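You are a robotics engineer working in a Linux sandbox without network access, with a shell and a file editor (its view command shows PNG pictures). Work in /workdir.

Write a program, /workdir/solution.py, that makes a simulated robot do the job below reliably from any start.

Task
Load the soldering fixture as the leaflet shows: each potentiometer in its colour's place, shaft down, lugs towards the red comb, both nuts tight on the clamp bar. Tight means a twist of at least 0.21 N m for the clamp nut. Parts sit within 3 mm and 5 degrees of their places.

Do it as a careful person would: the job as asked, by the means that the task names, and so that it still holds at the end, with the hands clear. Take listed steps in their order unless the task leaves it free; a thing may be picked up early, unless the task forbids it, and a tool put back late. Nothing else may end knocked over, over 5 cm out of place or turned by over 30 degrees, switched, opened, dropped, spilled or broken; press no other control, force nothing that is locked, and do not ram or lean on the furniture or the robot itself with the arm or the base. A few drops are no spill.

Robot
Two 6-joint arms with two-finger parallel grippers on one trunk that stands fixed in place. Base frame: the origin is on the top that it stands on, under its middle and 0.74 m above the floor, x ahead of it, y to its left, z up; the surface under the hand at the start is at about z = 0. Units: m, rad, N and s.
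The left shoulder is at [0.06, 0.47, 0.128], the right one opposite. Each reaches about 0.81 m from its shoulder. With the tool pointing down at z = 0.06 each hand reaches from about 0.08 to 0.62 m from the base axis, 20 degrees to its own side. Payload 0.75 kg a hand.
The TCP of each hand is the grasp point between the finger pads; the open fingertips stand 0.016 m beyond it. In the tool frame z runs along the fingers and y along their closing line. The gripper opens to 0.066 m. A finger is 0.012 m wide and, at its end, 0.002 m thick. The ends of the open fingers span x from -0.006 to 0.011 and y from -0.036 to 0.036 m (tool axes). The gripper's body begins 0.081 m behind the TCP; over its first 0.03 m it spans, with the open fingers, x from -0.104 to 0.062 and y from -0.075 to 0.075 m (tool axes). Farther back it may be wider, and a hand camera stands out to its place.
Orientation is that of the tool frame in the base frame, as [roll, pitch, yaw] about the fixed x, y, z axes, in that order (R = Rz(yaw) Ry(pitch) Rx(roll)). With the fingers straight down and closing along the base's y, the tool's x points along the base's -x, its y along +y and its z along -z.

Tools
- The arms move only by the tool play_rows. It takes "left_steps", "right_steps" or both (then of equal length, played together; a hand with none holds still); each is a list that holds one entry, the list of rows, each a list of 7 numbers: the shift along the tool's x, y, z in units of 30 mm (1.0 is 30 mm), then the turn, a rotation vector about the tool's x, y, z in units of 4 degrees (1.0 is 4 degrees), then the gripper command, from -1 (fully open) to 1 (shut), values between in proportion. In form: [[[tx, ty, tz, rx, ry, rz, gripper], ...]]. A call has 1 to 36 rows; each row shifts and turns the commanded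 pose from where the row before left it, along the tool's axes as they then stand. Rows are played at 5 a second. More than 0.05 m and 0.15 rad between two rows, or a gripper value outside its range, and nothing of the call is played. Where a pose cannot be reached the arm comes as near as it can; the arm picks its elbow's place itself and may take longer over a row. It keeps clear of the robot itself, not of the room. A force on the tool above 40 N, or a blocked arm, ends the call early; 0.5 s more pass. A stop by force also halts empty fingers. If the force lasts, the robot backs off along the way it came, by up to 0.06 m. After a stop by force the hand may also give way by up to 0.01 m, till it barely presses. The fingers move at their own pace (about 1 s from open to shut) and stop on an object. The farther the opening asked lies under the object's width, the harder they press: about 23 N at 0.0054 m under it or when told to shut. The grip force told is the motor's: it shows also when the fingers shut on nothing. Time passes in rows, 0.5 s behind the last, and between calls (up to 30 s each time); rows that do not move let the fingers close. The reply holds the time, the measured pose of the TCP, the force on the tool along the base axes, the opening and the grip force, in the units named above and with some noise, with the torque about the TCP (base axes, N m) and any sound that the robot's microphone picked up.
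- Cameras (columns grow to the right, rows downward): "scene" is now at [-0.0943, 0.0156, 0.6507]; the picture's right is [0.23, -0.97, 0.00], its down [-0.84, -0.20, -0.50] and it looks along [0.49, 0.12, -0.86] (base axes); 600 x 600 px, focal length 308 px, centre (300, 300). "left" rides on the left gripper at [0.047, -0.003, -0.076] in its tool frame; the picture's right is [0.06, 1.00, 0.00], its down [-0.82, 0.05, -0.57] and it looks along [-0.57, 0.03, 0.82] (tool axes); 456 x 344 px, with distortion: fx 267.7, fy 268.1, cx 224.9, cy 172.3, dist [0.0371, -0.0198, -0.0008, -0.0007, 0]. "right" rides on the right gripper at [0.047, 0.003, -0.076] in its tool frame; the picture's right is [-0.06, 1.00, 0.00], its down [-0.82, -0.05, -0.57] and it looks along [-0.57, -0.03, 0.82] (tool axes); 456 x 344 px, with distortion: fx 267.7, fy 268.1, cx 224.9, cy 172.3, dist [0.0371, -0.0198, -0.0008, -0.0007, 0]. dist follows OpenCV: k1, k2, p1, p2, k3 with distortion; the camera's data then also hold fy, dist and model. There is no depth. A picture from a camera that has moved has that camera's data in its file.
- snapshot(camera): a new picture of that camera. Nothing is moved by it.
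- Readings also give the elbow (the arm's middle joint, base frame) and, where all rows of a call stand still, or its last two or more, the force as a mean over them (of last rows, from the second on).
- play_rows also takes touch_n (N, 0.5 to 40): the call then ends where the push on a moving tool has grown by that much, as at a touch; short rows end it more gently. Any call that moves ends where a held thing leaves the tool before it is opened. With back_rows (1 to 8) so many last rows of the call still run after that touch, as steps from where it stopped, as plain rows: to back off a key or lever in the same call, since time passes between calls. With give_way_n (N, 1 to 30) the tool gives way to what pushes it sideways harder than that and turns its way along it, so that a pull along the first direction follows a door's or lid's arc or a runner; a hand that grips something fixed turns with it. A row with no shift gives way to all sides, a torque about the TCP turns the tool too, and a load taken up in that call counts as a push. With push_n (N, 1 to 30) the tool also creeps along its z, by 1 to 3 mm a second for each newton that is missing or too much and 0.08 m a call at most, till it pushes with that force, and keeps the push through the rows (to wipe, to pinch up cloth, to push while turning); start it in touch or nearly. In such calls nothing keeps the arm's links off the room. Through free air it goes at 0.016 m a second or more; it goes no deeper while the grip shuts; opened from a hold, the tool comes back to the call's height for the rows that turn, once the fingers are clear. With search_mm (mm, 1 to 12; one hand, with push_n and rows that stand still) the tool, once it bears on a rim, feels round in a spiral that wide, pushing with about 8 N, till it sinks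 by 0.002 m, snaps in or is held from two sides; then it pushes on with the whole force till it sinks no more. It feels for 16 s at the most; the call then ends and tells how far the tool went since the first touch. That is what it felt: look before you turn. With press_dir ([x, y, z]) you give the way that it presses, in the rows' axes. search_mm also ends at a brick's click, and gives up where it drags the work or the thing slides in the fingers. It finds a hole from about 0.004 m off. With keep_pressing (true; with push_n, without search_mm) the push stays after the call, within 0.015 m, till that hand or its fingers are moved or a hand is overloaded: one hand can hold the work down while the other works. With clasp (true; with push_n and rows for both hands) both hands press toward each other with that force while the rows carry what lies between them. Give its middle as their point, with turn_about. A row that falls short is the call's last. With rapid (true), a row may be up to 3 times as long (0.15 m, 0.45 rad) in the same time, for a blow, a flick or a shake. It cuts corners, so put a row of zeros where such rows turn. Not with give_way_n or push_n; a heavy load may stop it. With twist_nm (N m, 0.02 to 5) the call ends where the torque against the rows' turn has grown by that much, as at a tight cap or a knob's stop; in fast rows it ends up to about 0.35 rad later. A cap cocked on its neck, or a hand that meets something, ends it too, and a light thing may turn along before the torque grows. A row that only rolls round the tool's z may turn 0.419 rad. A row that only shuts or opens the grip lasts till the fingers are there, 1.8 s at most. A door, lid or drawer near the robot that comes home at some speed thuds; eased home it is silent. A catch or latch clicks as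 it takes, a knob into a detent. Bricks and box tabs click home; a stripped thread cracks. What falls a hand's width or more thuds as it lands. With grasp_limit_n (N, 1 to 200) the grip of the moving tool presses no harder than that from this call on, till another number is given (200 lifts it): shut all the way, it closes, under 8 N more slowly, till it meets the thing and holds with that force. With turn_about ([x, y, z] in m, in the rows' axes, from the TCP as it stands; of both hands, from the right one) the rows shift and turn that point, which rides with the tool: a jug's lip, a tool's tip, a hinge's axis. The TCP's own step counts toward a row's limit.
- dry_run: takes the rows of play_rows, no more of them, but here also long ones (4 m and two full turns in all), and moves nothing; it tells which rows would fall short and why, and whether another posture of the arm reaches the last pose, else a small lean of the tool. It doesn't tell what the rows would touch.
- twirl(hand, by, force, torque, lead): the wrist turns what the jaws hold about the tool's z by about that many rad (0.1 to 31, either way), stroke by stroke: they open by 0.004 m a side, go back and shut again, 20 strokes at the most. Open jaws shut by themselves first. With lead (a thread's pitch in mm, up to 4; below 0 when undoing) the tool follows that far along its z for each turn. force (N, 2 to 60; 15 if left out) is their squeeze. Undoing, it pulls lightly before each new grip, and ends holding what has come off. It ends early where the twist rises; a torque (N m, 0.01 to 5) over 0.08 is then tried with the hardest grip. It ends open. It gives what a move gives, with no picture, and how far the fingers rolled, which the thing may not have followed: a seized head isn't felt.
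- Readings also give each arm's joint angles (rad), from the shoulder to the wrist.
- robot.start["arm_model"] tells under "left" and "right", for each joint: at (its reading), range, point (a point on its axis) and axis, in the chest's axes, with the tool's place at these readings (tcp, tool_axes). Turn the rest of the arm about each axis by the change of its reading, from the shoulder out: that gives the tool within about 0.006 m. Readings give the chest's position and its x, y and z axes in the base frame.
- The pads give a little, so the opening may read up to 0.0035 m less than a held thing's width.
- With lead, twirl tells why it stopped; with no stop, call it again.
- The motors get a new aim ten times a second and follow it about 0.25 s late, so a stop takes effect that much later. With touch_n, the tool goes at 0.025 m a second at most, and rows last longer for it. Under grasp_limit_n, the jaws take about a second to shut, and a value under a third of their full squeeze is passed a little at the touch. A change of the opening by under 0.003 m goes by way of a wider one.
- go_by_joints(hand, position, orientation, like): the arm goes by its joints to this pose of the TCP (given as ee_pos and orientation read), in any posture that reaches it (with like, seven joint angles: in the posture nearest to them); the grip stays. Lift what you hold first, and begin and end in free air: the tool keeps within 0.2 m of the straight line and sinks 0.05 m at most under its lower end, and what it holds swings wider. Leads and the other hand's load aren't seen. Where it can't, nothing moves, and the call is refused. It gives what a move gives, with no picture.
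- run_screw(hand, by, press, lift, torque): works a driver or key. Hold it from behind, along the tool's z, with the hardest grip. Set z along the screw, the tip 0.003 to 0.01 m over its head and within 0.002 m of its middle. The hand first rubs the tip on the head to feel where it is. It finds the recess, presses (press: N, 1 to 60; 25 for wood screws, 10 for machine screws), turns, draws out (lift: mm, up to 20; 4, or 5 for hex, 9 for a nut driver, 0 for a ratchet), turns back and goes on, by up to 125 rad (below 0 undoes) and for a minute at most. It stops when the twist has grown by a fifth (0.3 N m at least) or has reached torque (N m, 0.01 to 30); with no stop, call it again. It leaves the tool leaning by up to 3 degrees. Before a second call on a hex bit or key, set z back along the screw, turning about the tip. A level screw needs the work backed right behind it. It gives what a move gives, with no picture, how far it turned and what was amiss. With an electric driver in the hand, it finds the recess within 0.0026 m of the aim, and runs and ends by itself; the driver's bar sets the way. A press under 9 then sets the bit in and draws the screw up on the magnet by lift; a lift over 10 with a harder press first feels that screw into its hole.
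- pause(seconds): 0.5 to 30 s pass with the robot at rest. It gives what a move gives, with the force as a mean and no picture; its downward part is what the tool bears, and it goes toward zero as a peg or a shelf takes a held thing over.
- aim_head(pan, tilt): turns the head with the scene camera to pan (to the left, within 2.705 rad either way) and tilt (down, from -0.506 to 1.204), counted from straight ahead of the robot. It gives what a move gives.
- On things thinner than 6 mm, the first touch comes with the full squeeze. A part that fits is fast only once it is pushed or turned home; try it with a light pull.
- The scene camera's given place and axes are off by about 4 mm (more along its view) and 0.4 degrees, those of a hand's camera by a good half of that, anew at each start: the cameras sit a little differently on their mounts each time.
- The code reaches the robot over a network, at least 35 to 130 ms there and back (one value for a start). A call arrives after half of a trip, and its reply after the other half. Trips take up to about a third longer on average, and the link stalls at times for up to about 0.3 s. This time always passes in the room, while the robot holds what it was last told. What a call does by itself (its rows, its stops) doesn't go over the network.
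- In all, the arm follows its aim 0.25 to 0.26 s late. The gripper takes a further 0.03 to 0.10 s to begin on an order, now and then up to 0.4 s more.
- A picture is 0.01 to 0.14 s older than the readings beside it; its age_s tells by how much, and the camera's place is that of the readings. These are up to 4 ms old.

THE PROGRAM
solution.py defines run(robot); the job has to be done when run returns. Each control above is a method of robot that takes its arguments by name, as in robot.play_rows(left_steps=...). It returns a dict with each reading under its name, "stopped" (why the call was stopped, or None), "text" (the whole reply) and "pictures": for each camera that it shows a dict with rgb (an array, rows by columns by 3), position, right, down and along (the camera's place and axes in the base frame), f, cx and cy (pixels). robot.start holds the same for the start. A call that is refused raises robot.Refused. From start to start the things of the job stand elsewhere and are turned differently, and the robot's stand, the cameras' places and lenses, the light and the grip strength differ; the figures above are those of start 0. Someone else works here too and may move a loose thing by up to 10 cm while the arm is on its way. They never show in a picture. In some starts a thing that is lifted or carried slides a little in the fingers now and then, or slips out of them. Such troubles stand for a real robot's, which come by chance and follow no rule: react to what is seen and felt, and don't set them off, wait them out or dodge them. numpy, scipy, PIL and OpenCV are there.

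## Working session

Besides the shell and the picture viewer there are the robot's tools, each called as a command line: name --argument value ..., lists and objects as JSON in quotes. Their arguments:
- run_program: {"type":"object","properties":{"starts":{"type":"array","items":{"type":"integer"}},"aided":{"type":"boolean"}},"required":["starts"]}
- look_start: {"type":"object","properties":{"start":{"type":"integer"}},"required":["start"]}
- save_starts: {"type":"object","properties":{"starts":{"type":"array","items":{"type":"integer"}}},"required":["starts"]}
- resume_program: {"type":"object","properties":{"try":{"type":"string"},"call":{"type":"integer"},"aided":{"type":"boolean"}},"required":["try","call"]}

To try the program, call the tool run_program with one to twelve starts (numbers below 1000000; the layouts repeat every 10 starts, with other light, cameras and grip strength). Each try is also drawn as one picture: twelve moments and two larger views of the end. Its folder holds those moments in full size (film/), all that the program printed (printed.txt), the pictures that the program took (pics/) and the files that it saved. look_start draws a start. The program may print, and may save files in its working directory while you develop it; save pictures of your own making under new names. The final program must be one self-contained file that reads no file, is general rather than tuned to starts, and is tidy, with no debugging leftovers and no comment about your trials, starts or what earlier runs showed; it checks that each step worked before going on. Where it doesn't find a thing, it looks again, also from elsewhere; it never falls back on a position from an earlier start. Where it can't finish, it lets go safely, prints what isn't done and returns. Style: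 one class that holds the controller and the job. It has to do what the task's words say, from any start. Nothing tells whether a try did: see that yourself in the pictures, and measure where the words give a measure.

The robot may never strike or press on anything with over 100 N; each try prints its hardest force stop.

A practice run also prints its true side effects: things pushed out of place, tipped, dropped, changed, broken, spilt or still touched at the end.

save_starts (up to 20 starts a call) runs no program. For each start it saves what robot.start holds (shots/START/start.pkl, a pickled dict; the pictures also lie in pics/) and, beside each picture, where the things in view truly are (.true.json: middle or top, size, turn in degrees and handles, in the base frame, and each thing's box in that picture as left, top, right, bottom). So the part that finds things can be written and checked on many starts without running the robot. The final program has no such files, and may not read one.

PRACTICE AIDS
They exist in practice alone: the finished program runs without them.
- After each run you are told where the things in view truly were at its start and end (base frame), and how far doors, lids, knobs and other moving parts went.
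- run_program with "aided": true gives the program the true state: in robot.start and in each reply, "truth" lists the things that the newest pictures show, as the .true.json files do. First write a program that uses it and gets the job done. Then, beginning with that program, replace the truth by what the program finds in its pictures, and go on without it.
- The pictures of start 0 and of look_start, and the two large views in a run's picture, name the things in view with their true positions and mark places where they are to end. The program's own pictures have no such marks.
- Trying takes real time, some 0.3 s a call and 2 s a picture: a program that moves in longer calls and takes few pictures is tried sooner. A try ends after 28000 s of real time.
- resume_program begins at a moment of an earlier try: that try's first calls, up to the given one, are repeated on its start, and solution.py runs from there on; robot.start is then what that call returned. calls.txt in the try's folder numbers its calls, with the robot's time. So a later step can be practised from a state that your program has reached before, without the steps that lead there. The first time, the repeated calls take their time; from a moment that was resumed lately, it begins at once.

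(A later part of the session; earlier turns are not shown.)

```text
truly, at the start (base frame, m): nest bar middle [0.306, -0.049, 0.013], turned -6.0 degrees; clamp bar middle [0.36, -0.114, 0.007], turned -2.0 degrees; lead comb middle [0.367, -0.156, 0.014], turned 1.0 degrees; green potentiometer middle [0.437, 0.322, 0.016], turned 146.0 degrees; green potentiometer middle [0.193, 0.469, 0.016], turned -24.0 degrees; blue potentiometer middle [0.492, 0.278, 0.016], turned 9.0 degrees; green potentiometer middle [0.227, 0.565, 0.016], turned 143.0 degrees; blue potentiometer middle [0.462, 0.448, 0.016], turned 77.0 degrees; blue potentiometer middle [0.47, 0.191, 0.016], turned -147.0 degrees; green potentiometer middle [0.166, 0.33, 0.016], turned 102.0 degrees; blue potentiometer middle [0.507, 0.511, 0.016], turned 135.0 degrees; clamp nut middle [0.15, 0.171, 0.008], turned 57.0 degrees; clamp nut middle [0.365, -0.223, 0.008], turned 153.0 degrees; thumb nut middle [0.388, -0.418, 0.008], turned 90.0 degrees; spacer middle [0.323, -0.418, 0.017], turned 90.0 degrees; thumb nut middle [0.453, -0.418, 0.008], turned 90.0 degrees
truly, at the end (base frame, m): nest bar middle [0.349, 0.179, 0.025], turned -90.0 degrees; clamp bar middle [0.36, -0.114, 0.007], turned -2.0 degrees; lead comb middle [0.283, 0.18, 0.026], turned -90.0 degrees; green potentiometer middle [0.343, 0.256, 0.03], turned -90.0 degrees; green potentiometer middle [0.193, 0.469, 0.016], turned -24.0 degrees; blue potentiometer middle [0.492, 0.278, 0.016], turned 9.0 degrees; green potentiometer middle [0.343, 0.195, 0.03], turned -89.0 degrees; blue potentiometer middle [0.462, 0.448, 0.016], turned 77.0 degrees; blue potentiometer middle [0.47, 0.191, 0.016], turned -147.0 degrees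; green potentiometer middle [0.343, 0.287, 0.03], turned -90.0 degrees; blue potentiometer middle [0.507, 0.511, 0.016], turned 135.0 degrees; clamp nut middle [0.15, 0.171, 0.008], turned 57.0 degrees; clamp nut middle [0.365, -0.223, 0.008], turned 153.0 degrees; potentiometer rack middle [0.338, 0.455, 0.012], turned -90.0 degrees; spacer middle [0.323, -0.418, 0.017], turned 90.0 degrees; spacer middle [0.258, -0.418, 0.017], turned 90.0 degrees
.92   1.52  -3.36   3.98   2.66 -14.42] miss mm [-0.11 -1.58  0.6 ] F [-3.2, 0.7, -2.6]
[240 416s]   fit 73 ['scene'] {'plate': 0.92, 'rack': 0.99, 'nest': 0.46, 'comb': 0.46, 'clamp': 0.93, 'nut 9': 0.95, 'nut 10': 1.0}
[240 416s]   fit 74 ['scene'] {'clamp': 0.93}
[240 416s] SURVEY {'plate': [358.0, 181.0, 0.0], 'leaflet': [539.0, 185.0, -2.0], 'rack': [348.0, 457.0, 0.0], 'clamp': [369.0, -113.0, 0.0], 'green 3': [205.0, 476.0, 0.0], 'blue 5': [512.0, 508.0, 0.0], 'blue 6': [468.0, 450.0, 0.0], 'blue 7': [502.0, 283.0, 0.0], 'blue 8': [482.0, 183.0, 0.0], 'nut 9': [374.0, -222.0, 0.0], 'nut 10': [160.0, 172.0, -0.0]}
[240 416s] CHECKPOINT advance 5 240
[240 416s] plan green 3 205.11 476.39 0.05 -0.08 -0.04 -24.53 left grasp 0.00 2.60 42.00 -127.28 127.28 0.00 seat 0.5
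[240 416s]   route left 0.018 2 [206.17 478.82  70.05] [ 0.04 -0.65  2.69  0.02  1.09 -1.09] 0.0
trouble: the left arm stopped: out of reach
[241 421s] CHECKPOINT recover 241
[244 425s]   route left 0.018 2 [330. 420. 280.] [-0.21 -0.3   1.72  0.03  1.71 -0.2 ] 0.1
[245 428s]   glide l 11  dq [ 2.68 -1.33  6.59 -0.92 -4.52 -0.03] miss mm [-0.19  0.57 -1.6 ] F [-2.8, 0.7, -2.4]
[246 428s]   fit 75 ['scene'] {'plate': 0.9, 'rack': 0.98, 'nest': 0.48, 'comb': 0.51, 'clamp': 0.93, 'nut 9': 0.95, 'nut 10': 1.0}
[246 428s]   fit 76 ['scene'] {'clamp': 0.92}
[246 428s] SURVEY {'plate': [358.0, 181.0, 0.0], 'leaflet': [539.0, 185.0, -2.0], 'rack': [348.0, 457.0, 0.0], 'clamp': [369.0, -113.0, 0.0], 'green 3': [205.0, 476.0, 0.0], 'blue 5': [512.0, 508.0, 0.0], 'blue 6': [468.0, 450.0, 0.0], 'blue 7': [502.0, 283.0, 0.0], 'blue 8': [482.0, 183.0, 0.0], 'nut 9': [374.0, -222.0, 0.0], 'nut 10': [160.0, 172.0, -0.0]}
[246 428s] CHECKPOINT advance 5 246
[246 428s] plan green 3 205.11 476.39 0.05 -0.08 -0.04 -24.53 left grasp 0.00 2.60 42.00 -127.28 127.28 0.00 seat 0.5
[246 428s]   route left 0.018 2 [206.17 478.82  70.05] [ 0.04 -0.65  2.69  0.02  1.09 -1.09] 0.0
trouble: the left arm stopped: out of reach
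[249 435s]   route left 0.018 2 [330. 420. 280.] [-0.21 -0.3   1.72  0.03  1.71 -0.2 ] 0.0
[250 438s]   glide l 11  dq [ 1.04 -4.22  1.99 -0.42  1.91  3.25] miss mm [-1.27  0.45  0.53] F [-2.9, 0.3, -3.6]
Not done: the green potentiometer for place 7, the blue potentiometer for place 3, the blue potentiometer for place 5, the blue potentiometer for place 6, the blue potentiometer for place 8, the clamp bar, the left nut, the right nut, tightening the right nut, tightening the left nut
wall 20:23:30

start 8: the program ran to its end; ended at 952 s after 613 calls; force stops 0; side effects: none; picture: runs/022_start8/film.png
truly, at the start (base frame, m): nest bar middle [0.263, -0.116, 0.013], turned -1.0 degrees; clamp bar middle [0.293, -0.173, 0.007], turned 4.0 degrees; lead comb middle [0.341, -0.227, 0.014], turned -178.0 degrees; green potentiometer middle [0.1, 0.209, 0.016], turned -79.0 degrees; green potentiometer middle [0.316, 0.497, 0.016], turned 124.0 degrees; blue potentiometer middle [0.416, 0.293, 0.016], turned 110.0 degrees; green potentiometer middle [0.428, 0.186, 0.016], turned -167.0 degrees; blue potentiometer middle [0.175, 0.152, 0.016], turned -172.0 degrees; blue potentiometer middle [0.435, 0.429, 0.016], turned 26.0 degrees; green potentiometer middle [0.367, 0.313, 0.016], turned -60.0 degrees; blue potentiometer middle [0.414, 0.038, 0.016], turned -50.0 degrees; clamp nut middle [0.156, 0.296, 0.008], turned 12.0 degrees; clamp nut middle [0.159, 0.001, 0.008], turned 83.0 degrees; thumb nut middle [0.403, -0.468, 0.008], turned 90.0 degrees; thumb nut middle [0.338, -0.468, 0.008], turned 90.0 degrees; spacer middle [0.273, -0.468, 0.017], turned 90.0 degrees
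truly, at the end (base frame, m): nest bar middle [0.299, 0.13, 0.025], turned -90.0 degrees; clamp bar middle [0.299, 0.13, 0.053], turned -90.0 degrees; lead comb middle [0.233, 0.13, 0.026], turned -90.0 degrees; green potentiometer middle [0.293, 0.053, 0.03], turned -90.0 degrees; blue potentiometer middle [0.292, 0.084, 0.03], turned -90.0 degrees; blue potentiometer middle [0.292, 0.115, 0.03], turned -90.0 degrees; blue potentiometer middle [0.293, 0.021, 0.03], turned -89.0 degrees; clamp nut middle [0.298, -0.012, 0.067], turned 126.0 degrees; clamp nut middle [0.298, 0.272, 0.068], turned -17.0 degrees; potentiometer rack middle [0.288, 0.405, 0.012], turned -90.0 degrees; dimmer board middle [0.308, -0.365, 0.029], turned 0.0 degrees; spacer middle [0.273, -0.468, 0.017], turned 90.0 degrees; thumb nut middle [0.338, -0.468, 0.008], turned 90.0 degrees; thumb nut middle [0.403, -0.468, 0.008], turned 90.0 degrees; spacer middle [0.208, -0.468, 0.017], turned 90.0 degrees; eyelet box middle [0.558, -0.373, 0.028], turned -94.0 degrees
, 'blue 5': 0.0, 'nut 9': 0.9} dl 0.21 -0.09 0.02 -0.18 0.04 -0.01
[595 928s]   glide l 5  dq [-4.72  0.37 -8.22  2.23  7.   -3.91] miss mm [-1.66 -1.39  2.26] F [1.4, -0.9, 1.0]
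[596 929s]   glide l 1  dq [-2.21 -0.11  3.   -0.74 -0.95 -2.58] miss mm [-1.43 -0.13 -0.83] F [-0.3, -2.0, 1.5]
[597 930s]   glide l 1  dq [-1.29  0.24  0.22 -0.24  2.46 -0.85] miss mm [-0.91  0.17 -0.19] F [0.7, -1.3, 2.0]
[598 931s]   glide l 1  dq [ 1.62 -0.26  1.5  -0.46 -4.18  1.13] miss mm [ 0.92 -0.09 -0.31] F [0.4, 0.0, 1.9]
[599 932s]   glide l 1  dq [ 0.32  0.92  3.22  2.43 -6.47  0.24] miss mm [ 0.8  -0.15 -1.46] F [-1.9, 2.7, -1.3]
[599 932s]  settled -0.15 0.80 1.46 -0.20 -0.03 0.01
[601 935s]   glide l 1  dq [ 0.36 -3.37  3.64 -0.05 -0.45 -9.82] miss mm [-0.1   0.62  0.74] F [0.2, 0.2, 0.4]
[601 935s]  settled -0.61 0.06 -0.85 -0.75 -0.13 -0.58
[602 936s]   grip left 0 0.029 32.7
[604 938s] STROKE True 0.16/28.5 0.57/26.9
[605 939s]   grip left 0.0404 0.0408 0.0
[606 940s]   route left 0.018 2 [294.42 225.17 113.43] [-0.79  0.    1.96 -0.    1.18 -1.29] 0.0
[607 943s]   glide l 10  dq [ 6.21 12.74 -0.81 -3.88 -5.57  8.77] miss mm [ 1.82  0.16 -4.1 ] F [2.9, -3.0, 0.3]
[608 943s]   fit 116 ['left'] {'plate': 0.99, 'rack': 1.0, 'nest': 0.84, 'comb': 0.4, 'clamp': 0.74, 'green 2': 0.45, 'green 4': 0.5, 'nut 10': 0.94} dl 0.26 -0.04 -0.26 -0.08 0.10 -0.01
[608 943s]   route left 0.018 2 [294.26 130.18 113.43] [-0.95  0.23  1.66  0.    1.26 -1.46] 0.0
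[609 946s]   glide l 5  dq [ 5.83 -4.96  1.95 -4.63  4.81  8.64] miss mm [0.39 2.08 1.49] F [-1.6, 3.3, -0.7]
[610 946s]   fit 117 ['left'] {'plate': 1.0, 'nest': 0.84, 'comb': 0.47, 'clamp': 0.81, 'blue 7': 0.64, 'blue 8': 0.4} dl 0.50 -0.31 -0.06 -0.09 -0.16 0.01
[610 946s]   route left 0.018 2 [294.11  35.19 113.42] [-1.06  0.5   1.24 -0.    1.41 -1.57] 0.0
[611 948s]   glide l 6  dq [  0.29 -10.32   8.44   1.46  -0.24  -2.22] miss mm [-0.55  1.89  2.57] F [-2.4, 5.6, -0.7]
[612 948s]   fit 118 ['left'] {'plate': 1.0, 'nest': 0.92, 'comb': 0.37, 'clamp': 0.93, 'nut 9': 0.75} dl 0.44 -0.12 0.27 0.11 -0.03 0.03
[612 948s] SITS clamp True 0.36 0.39 -0.21 0.34 0.10 -0.12
[612 948s] SITS nut 10 True -0.09 -0.04 0.71 0.00 -0.06 0.00
[612 948s] SITS nut 9 True -0.34 -0.41 -0.18 0.07 -0.00 -0.01
[612 948s]   route left 0.018 2 [330. 420. 280.] [-0.16 -0.25  1.67 -0.    1.73 -0.15] 0.0
[613 952s]   glide l 13  dq [-1.75 13.67 -1.43 -6.64  1.46 -4.95] miss mm [ 1.67 -2.09 -3.39] F [3.4, -1.1, 2.7]
Not done: the comb
wall 20:40:18

start 9: the program ran to its end; ended at 437 s after 248 calls; force stops 0; side effects: none; picture: runs/022_start9/film.png
truly, at the start (base frame, m): nest bar middle [0.259, -0.085, 0.013], turned -12.0 degrees; clamp bar middle [0.244, -0.18, 0.007], turned -8.0 degrees; lead comb middle [0.285, -0.262, 0.014], turned -2.0 degrees; green potentiometer middle [0.254, 0.522, 0.016], turned 112.0 degrees; green potentiometer middle [0.556, 0.381, 0.016], turned -153.0 degrees; blue potentiometer middle [0.417, 0.258, 0.016], turned -105.0 degrees; green potentiometer middle [0.4, 0.188, 0.016], turned 15.0 degrees; blue potentiometer middle [0.31, 0.472, 0.016], turned -8.0 degrees; blue potentiometer middle [0.164, 0.118, 0.016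], turned 121.0 degrees; green potentiometer middle [0.409, 0.496, 0.016], turned 20.0 degrees; blue potentiometer middle [0.461, 0.257, 0.016], turned -18.0 degrees; clamp nut middle [0.455, 0.322, 0.008], turned -88.0 degrees; clamp nut middle [0.472, 0.104, 0.008], turned -176.0 degrees; thumb nut middle [0.388, -0.468, 0.008], turned 90.0 degrees; spacer middle [0.323, -0.468, 0.017], turned 90.0 degrees; thumb nut middle [0.453, -0.468, 0.008], turned 90.0 degrees
truly, at the end (base frame, m): nest bar middle [0.348, 0.13, 0.025], turned -90.0 degrees; clamp bar middle [0.244, -0.18, 0.007], turned -8.0 degrees; lead comb middle [0.283, 0.13, 0.026], turned -90.0 degrees; green potentiometer middle [0.342, 0.145, 0.03], turned -90.0 degrees; green potentiometer middle [0.5, 0.494, 0.016], turned 179.0 degrees; blue potentiometer middle [0.417, 0.258, 0.016], turned -105.0 degrees; green potentiometer middle [0.342, 0.239, 0.03], turned -90.0 degrees; blue potentiometer middle [0.31, 0.472, 0.016], turned -8.0 degrees; blue potentiometer middle [0.164, 0.118, 0.016], turned 121.0 degrees; green potentiometer middle [0.342, 0.208, 0.03], turned -90.0 degrees; blue potentiometer middle [0.461, 0.257, 0.016], turned -18.0 degrees; clamp nut middle [0.455, 0.322, 0.008], turned -88.0 degrees; clamp nut middle [0.472, 0.104, 0.008], turned -176.0 degrees; potentiometer rack middle [0.338, 0.405, 0.012], turned -90.0 degrees; dimmer board middle [0.358, -0.365, 0.029], turned 0.0 degrees; spacer middle [0.323, -0.468, 0.017], turned 90.0 degrees
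 'rack': [332.0, 398.0, 0.0], 'clamp': [242.0, -189.0, -0.0], 'blue 5': [458.0, 253.0, 0.0], 'blue 6': [419.0, 245.0, 0.0], 'blue 7': [305.0, 468.0, 0.0], 'blue 8': [155.0, 105.0, 0.0], 'nut 9': [469.0, 97.0, -0.0], 'nut 10': [450.0, 315.0, 0.0], 'green 13': [499.0, 493.0, 27.0]}
[246 431s] CHECKPOINT advance 5 246
[246 431s] plan green 13 () False 0.4
[246 431s] plan green 13 ['nut 9'] False 0.4
[246 431s] plan green 13 ['nut 9', 'nut 10'] False 0.5
[246 431s] plan green 13 ['nut 9', 'nut 10', 'blue 7'] False 0.5
[246 431s] plan green 13 ['nut 9', 'nut 10', 'blue 7', 'blue 8'] False 0.5
[246 431s] plan green 13 ['nut 9', 'nut 10', 'blue 7', 'blue 8', 'blue 6'] False 0.6
[246 431s] plan green 13 ['nut 9', 'nut 10', 'blue 7', 'blue 8', 'blue 6', 'blue 5'] False 0.7
[246 431s] plan green 13 ['nut 9', 'nut 10', 'blue 7', 'blue 8', 'blue 6', 'blue 5', 'clamp'] False 0.3
trouble: no hand can bring the green potentiometer for place 7 to its place
[246 431s] CHECKPOINT recover 246
[248 437s]   fit 88 ['scene'] {'plate': 0.97, 'rack': 1.0, 'nest': 0.53, 'comb': 0.7, 'clamp': 0.97, 'nut 9': 1.0, 'nut 10': 1.0}
[248 437s]   fit 89 ['scene'] {'clamp': 0.97}
[248 437s] SURVEY {'plate': [345.0, 122.0, 0.0], 'leaflet': [537.0, 131.0, -8.0], 'rack': [332.0, 398.0, 0.0], 'clamp': [242.0, -189.0, -0.0], 'blue 5': [458.0, 253.0, 0.0], 'blue 6': [419.0, 245.0, 0.0], 'blue 7': [305.0, 468.0, 0.0], 'blue 8': [155.0, 105.0, 0.0], 'nut 9': [469.0, 97.0, -0.0], 'nut 10': [450.0, 315.0, 0.0], 'green 13': [499.0, 493.0, 27.0]}
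[248 437s] CHECKPOINT advance 5 248
[248 437s] plan green 13 () False 0.4
[248 437s] plan green 13 ['nut 9'] False 0.4
[248 437s] plan green 13 ['nut 9', 'nut 10'] False 0.4
[248 437s] plan green 13 ['nut 9', 'nut 10', 'blue 7'] False 0.4
[248 437s] plan green 13 ['nut 9', 'nut 10', 'blue 7', 'blue 8'] False 0.4
[248 437s] plan green 13 ['nut 9', 'nut 10', 'blue 7', 'blue 8', 'blue 6'] False 0.4
[248 437s] plan green 13 ['nut 9', 'nut 10', 'blue 7', 'blue 8', 'blue 6', 'blue 5'] False 0.4
[248 437s] plan green 13 ['nut 9', 'nut 10', 'blue 7', 'blue 8', 'blue 6', 'blue 5', 'clamp'] False 0.4
trouble: no hand can bring the green potentiometer for place 7 to its place
Not done: the green potentiometer for place 7, the blue potentiometer for place 3, the blue potentiometer for place 5, the blue potentiometer for place 6, the blue potentiometer for place 8, the clamp bar, the left nut, the right nut, tightening the right nut, tightening the left nut
wall 20:24:19
```

```bash
cd /workdir; wc -l src/*.py; cat src/00_head.py src/10_shapes.py
```

```text
   114 src/00_head.py
   191 src/10_shapes.py
   433 src/20_class.py
   225 src/25_find.py
   142 src/30_motion.py
   107 src/35_plan.py
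   105 src/40_look.py
   362 src/50_handle.py
   189 src/60_job.py
  1868 total
"""Load the soldering fixture: nest bar, comb, eight potentiometers, clamp bar and two nuts.

The arms' readings are too coarse for these fits, so one Kalman state holds the arms' calibration,
the cameras' mounts and the pose of every part, and each picture refines it by matching the parts'
outlines. The joints are driven against their friction to the angles that this state asks for.
"""
from collections import Counter
from functools import lru_cache
from itertools import islice, product
from types import SimpleNamespace

import cv2
import numpy as np
from scipy.sparse.csgraph import dijkstra
from scipy.spatial import ConvexHull
from scipy.spatial.transform import Rotation

MM = 0.001
DEG = np.pi / 180
SIDE = {"left": 1, "right": -1}
UPPER_ARM, ELBOW_OFFSET, FOREARM, WRIST_TO_TCP = 0.3, 0.05955, 0.3, 0.1997
FULL_OPENING = 0.066
LIFTING_REACH, LOWERING_REACH = 0.51, 0.56  # from the shoulder, with the heavy nest bar

# Fixture frame, in mm: origin on the table midway between the studs, x along the bars, -y to the comb.
PLATE_TOP, STUD_X, STUD_TOP = 12, 142, 67
PIN_X, PIN_Y, PIN_TOP = 124, -65.4, 24
NEST_TOP, SHAFT, POT_TOP, CLAMP_TOP = 22, 20, 32, 14
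PLACES_X = (np.arange(8) - 3.5) * 31
PLACE_COLOURS = ("green", "green", "blue", "green", "blue", "blue", "green", "blue")
BENCH_X, BENCH_Y = (-460, 450), (-400, 290)
COLOURS = ("green", "blue")
BARS = ("nest", "comb", "clamp")
ENDS = (-1, 1)
WIDTH = {"nest": 28, "comb": 14, "clamp": 14, "nut": 29.4, "green": 16, "blue": 16}
KNURL, PITCH = 0.6 * MM, 1 * MM


def frame(position=(0, 0, 0), turn=(0, 0, 0)):
    pose = np.eye(4)
    pose[:3, :3] = cv2.Rodrigues(np.asarray(turn, float))[0]
    pose[:3, 3] = position
    return pose


def shift(x=0.0, y=0.0, z=0.0):
    return frame((x, y, z))


def spin(x=0.0, y=0.0, z=0.0):
    return frame(turn=(x, y, z))


def inverse(pose):
    back = np.eye(4)
    back[:3, :3] = pose[:3, :3].T
    back[:3, 3] = -pose[:3, 3] @ pose[:3, :3]
    return back


def apply(pose, points):
    return np.asarray(points) @ pose[:3, :3].T + pose[:3, 3]


def turn_of(pose):
    return Rotation.from_matrix(pose[:3, :3]).as_rotvec()


def yaw_of(pose):
    return np.arctan2(pose[1, 0] - pose[0, 1], pose[0, 0] + pose[1, 1])


def lean_of(pose):
    """How far a tool pose is from pointing straight down."""
    return np.arccos(np.clip(-pose[2, 2], -1, 1))


def twist_of(pose):
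    return np.r_[pose[:3, 3], turn_of(pose)]


def in_units(spread):
    """Three lengths in mm and three angles in degrees, in m and rad."""
    return np.multiply(spread, [MM] * 3 + [DEG] * 3)


def ramp(rows):
    """Shares of a move, row by row, with a gentle start and end."""
    count = np.arange(int(np.ceil(rows)) + (2 if rows > 1 else 0) or 1)
    steps = np.minimum(np.minimum(count, count[::-1]) + 1, 3)
    return np.cumsum(steps) / steps.sum()


def wrap(angle):
    return (angle + np.pi) % (2 * np.pi) - np.pi


def unit(vectors):
    return vectors / np.maximum(np.linalg.norm(vectors, axis=-1, keepdims=True), 1e-12)


def adjoint(pose):
    """Maps a small shift and turn in the pose's own axes to a twist about the outer origin."""
    matrix = np.zeros((6, 6))
    matrix[:3, :3] = matrix[3:, 3:] = pose[:3, :3]
    matrix[:3, 3:] = np.cross(pose[:3, 3], pose[:3, :3].T).T
    return matrix


def tool_down(position, heading, lean=0.0):
    """Tool pose with the camera looking towards `heading` and the fingers leaning that way."""
    return frame(position, (0, 0, heading)) @ spin(y=np.pi - lean)


def box(x, y, z, bevel=0.0):
    """Corner points of a box given by its three spans, its edges rounded by `bevel`."""
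    corners = np.array([(a, b, c) for a in x for b in y for c in z], float)
    if not bevel:
        return corners
    outward = np.sign(corners - corners.mean(axis=0))
    arcs = unit(np.array([(a, b, c) for a in (0, 1) for b in (0, 1) for c in (0, 1)][1:], float))
    return (corners[:, None] + bevel * outward[:, None] * (arcs - 1)).reshape(-1, 3)


def cylinder(x, y, z, diameter):
    angles = np.arange(24) * np.pi / 12
    return np.array([(x + diameter / 2 * np.cos(a), y + diameter / 2 * np.sin(a), h) for a in angles for h in z])


def disc(x, y, z, diameter):
    return cylinder(x, y, (z - 0.01, z + 0.01), diameter)


def bulk(boxes, spacing=4):
    """A body for clearance checks: its boxes (given as low and high corner in mm) and points along their edges."""
    boxes = np.array(boxes, float)
    cloud = [np.roll((value, a, b), axis) for low, high in boxes for axis in range(3)
             for value in np.linspace(low[axis], high[axis], int((high - low)[axis] / spacing) + 2)
             for a in (low[axis - 2], high[axis - 2]) for b in (low[axis - 1], high[axis - 1])]
    return SimpleNamespace(boxes=boxes * MM, cloud=np.unique(cloud, axis=0) * MM)


def shape(solids, marks=(), unseen=(), above=-np.inf, spacing=4):
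    """A part's bulk with samples of its edges. Solids and marks are (points in mm, tone) and convex."""
    samples, tones, owners = [], [], []
    for index, (points, tone) in enumerate([*solids, *marks]):
        hull = ConvexHull(points)
        normals = hull.equations[:, :3]
        for face, (corners, neighbours) in enumerate(zip(hull.simplices, hull.neighbors)):
            for opposite, other in enumerate(neighbours):
                a, b = points[np.delete(corners, opposite)] * MM
                if other > face and normals[face] @ normals[other] < 0.9999 and max(a[2], b[2]) > above:
                    count = int(np.ceil(np.linalg.norm(b - a) / MM))
                    samples += [(a + (b - a) * (k + 0.5) / count, (b - a) / count, normals[face], normals[other])
                                for k in range(count)]
                    tones += [tone] * count
                    owners += [index if index < len(solids) else -1] * count
    model = bulk([(p.min(axis=0), p.max(axis=0)) for p in [points for points, _ in solids] + list(unseen)], spacing)
    model.at, model.along, model.face_a, model.face_b = np.array(samples).transpose(1, 0, 2)
    model.tone, model.owner, model.rank = np.array(tones), np.array(owners), np.arange(len(tones)) * 0.618034 % 1
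    return model


def part_shapes():
    posts = [x + s * 8.8 for x in PLACES_X for s in ENDS]
    shapes = {
        "plate": shape([(box((-160, 160), (-87.5, 36.5), (0, PLATE_TOP)), "dark")],
                       unseen=[cylinder(s * STUD_X, 0, (PLATE_TOP, STUD_TOP), 6) for s in ENDS]
                       + [cylinder(s * PIN_X, PIN_Y, (PLATE_TOP, PIN_TOP), 6) for s in ENDS]
                       + [box((-182, 182), (-37.5, -13.5), (0, 6))]),
        "nest": shape([], [(disc(x, 0, NEST_TOP, 7.2), "dark") for x in PLACES_X[:-1]]
                      + [(disc(s * STUD_X, 0, NEST_TOP, 6.4), "dark") for s in ENDS]
                      + [(box((x - 1.5, x + 1.5), (-13.5, -9.5), (NEST_TOP, 25)), "dark") for x in posts],
                      unseen=[box((-153, 153), (-14, 14), (0, NEST_TOP))]),
        "comb": shape([(box((-133, 133), (-7, 7), (0, 22)), "red")]
                      + [(box((x - 12.5, x + 12.5), (-7, 7), (20, 28), 1), "red") for x in PLACES_X[1:] - 15.5],
                      [(disc(s * PIN_X, 0, 22, 6.6), "dark") for s in ENDS], spacing=6),
        "clamp": shape([(box((-153, 153), (-7, 7), (0, CLAMP_TOP)), "orange")],
                       [(disc(s * STUD_X, 0, CLAMP_TOP, 6.7), "dark") for s in ENDS]),
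        "nut": shape([(cylinder(0, 0, (3.5, 15), 29.4), "dark")], [(disc(0, 0, 15, 6.4), "dark")],
                     unseen=[cylinder(0, 0, (0, 3.5), 16)]),
        "rack": shape([(box((-52, 52), (-100, 100), (0, 24)), "wood")]),
        "leaflet": shape([(box((-213, 213), (0, 3), (0, 302)), "pale")], spacing=12),
    }
    for colour in COLOURS:
        shapes[colour] = shape([(box((-8, 8), (-8, 8), (SHAFT, POT_TOP), 1.5), colour)],
                               [(disc(0, 0, POT_TOP, 9.7), "pale")],
                               unseen=[cylinder(0, 0, (0, SHAFT), 6), box((-6.5, 6.5), (-20, -8), (20, 21.5))])
    for s in ENDS:
        corners = [(2.6 + x * (5.2 + 0.2 * up), s * y, 16 - up)
                   for x in ENDS for up in (0, 36) for y in (0.04 * up, 0.5 + 0.44 * up)]
        shapes[f"finger{s}"] = shape([(np.array(corners), "dark")], above=0)
    return shapes


@lru_cache
def gripper_bulk(opening):
    """The fingers, rails, camera, bracket and wrist in the tool frame, for an opening in mm."""
    steps = (0, 4, 9, 14, 21, 30, 41, 54, 70, 97)
    fingers = [np.sort([(-2.8 - 0.2 * up, s * opening / 2, 16 - up),
                        (8 + 0.2 * up, s * (opening / 2 + min(1.5 + 0.43 * up, 34)), 16 - start)], axis=0)
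               for s in ENDS for start, up in zip(steps, steps[1:])]
    return bulk(fingers + [((-32, -75, -130), (32, 75, -78)), ((25, -28, -115), (65, 28, -62)),
                           ((-106, -32, -170), (0, 32, -79)), ((-45, -45, -240), (45, 45, -110))], 400)


@lru_cache
def grasps(kind):
    """Ways to hold a part: the tool's pose in the part's frame, the point pinched, and a cost."""
    leans, headings, holds = (0, 10, -10, 20, -20, 30, -30, 42, -42), (0, 180), [(11 if kind == "clamp" else 13, 9, 0)]
    if kind == "nut":
        headings, holds = range(0, 360, 30), [(12, 9, 0)]
    if kind in COLOURS:
        leans = [quarter + lean for quarter in range(-90, 270, 90) for lean in (0, 10, -10, 20, -20, 30, -30, 40, -40)]
        headings, holds = range(0, 360, 90), [(27.5, 11.5, 0), (28, 14, 1), (24, 14, 1.2)]
    found = []
    for heading, lean, (height, depth, cost) in product(headings, leans, holds):
        pinch = tool_down((0, 0, height * MM), heading * DEG, lean * DEG)
        pose = pinch @ shift(0 if kind == "nut" else -2.6 * MM, 0, -depth * MM)
        if kind in COLOURS and heading % 180 == 0:
            if apply(pose, box((-2.8, 8), (0, 0), (-20, 16)) * MM)[:, 2].min() < 22.5 * MM:
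                continue
            cost += 0.7
        found.append(SimpleNamespace(pose=pose, pinch=pinch, cost=cost))
    return found


def rests(kind):
    """The poses in which a part stays on a level surface at the origin."""
    if kind not in COLOURS:
        return [np.eye(4)]
    lying = [(spin(x=-np.pi / 2), 8), (spin(y=np.pi / 2), 8), (spin(y=-np.pi / 2), 8), (spin(x=np.pi), 6)]
    return [np.eye(4)] + [shift(z=height * MM) @ turn @ shift(z=-0.026) for turn, height in lying]


def pot_surface():
    """Points on a potentiometer with their normals, areas and looks: body, disc, lug board or bare metal."""
    grid = np.arange(-7, 8, 2)
    patches = []
    for s, a, b in product(ENDS, grid, grid):
        looks = 0 if np.hypot(a, b) > 4 + s else 2 - s
        patches.append(((a, b, 26 + 6 * s), (0, 0, s), 4, looks))
        if abs(b) < 6:
            patches += [((8 * s, a, 26 + b), (s, 0, 0), 4, 0), ((a, 8 * s, 26 + b), (0, s, 0), 4, 0)]
            if a < 4:
                patches.append(((b * 1.08, a - 12, 20.7 + 0.7 * s), (0, 0, s), 4.3, 2 if a > -2 else 3))
    for angle, z in product(np.arange(8) * np.pi / 4, range(1, SHAFT, 2)):
        patches.append(((3 * np.cos(angle), 3 * np.sin(angle), z), (np.cos(angle), np.sin(angle), 0), 4.7, 3))
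    points, normals, areas, looks = map(np.array, zip(*patches))
    return SimpleNamespace(points=(points - (0, 0, 26)) * MM, normals=normals, areas=areas * MM ** 2, looks=looks)


def tone_of(rgb, tone):
    """A value that is about one higher on a surface of this tone than beside it."""
    red, green, blue = rgb[..., 0], rgb[..., 1], rgb[..., 2]
    if tone == "blue":
        return 2 * (blue - red) / (blue + red + 20)
    if tone == "green":
        return 3.5 * (2 * green - red - blue) / (2 * green + red + blue + 40)
    if tone == "red":
        return 2 * (red - green) / (red + green + 20)
    if tone == "orange":
        return 1.8 * (red - blue) / (red + blue + 20)
    if tone == "wood":
        return 3 * (red - blue) / (red + blue + 20)
    if tone == "pale":
        return np.log(red + 8)
    return -1.6 * np.log((red + green + blue) / 3 + 8)


def crossings(starts, ends, boxes):
    """Where each line, counted from 0 at its start to 1 at its end, enters each box."""
    step = (ends - starts)[:, None]
    step = np.where(np.abs(step) < 1e-9, 1e-9, step)
    low, high = (boxes[:, 0] - starts) / step, (boxes[:, 1] - starts) / step
    enter, leave = np.minimum(low, high).max(axis=2), np.maximum(low, high).min(axis=2)
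    return np.where((enter < leave) & (leave > 0), enter, np.inf)


def least_distance(points, boxes):
    """Between points and boxes that are given along matching axes; below zero inside."""
    outside = np.maximum(boxes[..., 0, :] - points, points - boxes[..., 1, :])
    deepest = outside.max(axis=-1)
    return np.where(deepest > 0, np.linalg.norm(np.maximum(outside, 0), axis=-1), deepest)


def merged(bodies):
    """Many (pose, bulk) as one cloud and one list of boxes, for `distance`."""
    return SimpleNamespace(cloud=np.vstack([apply(pose, body.cloud) for pose, body in bodies]),
                           to_local=np.array([inverse(pose)[:3] for pose, body in bodies for _ in body.boxes]),
                           boxes=np.vstack([body.boxes for _, body in bodies]))


def distance(pose, body, others, limit=0.03):
    """The gap between a bulk at a pose and merged bodies, up to a limit."""
    low, high = body.boxes[:, 0].min(axis=0), body.boxes[:, 1].max(axis=0)
    points = apply(inverse(pose), others.cloud)
    points = points[np.all((points > low - limit) & (points < high + limit), axis=1)]
    centre = others.to_local @ pose @ np.r_[(low + high) / 2, 1]
    near = least_distance(centre, others.boxes) < np.linalg.norm(high - low) / 2 + limit
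    relative = others.to_local[near] @ pose
    own = body.cloud @ relative[:, :, :3].transpose(0, 2, 1) + relative[:, None, :, 3]
    return min(least_distance(points[:, None], body.boxes).min(initial=limit),
               least_distance(own, others.boxes[near, None]).min(initial=limit))
```

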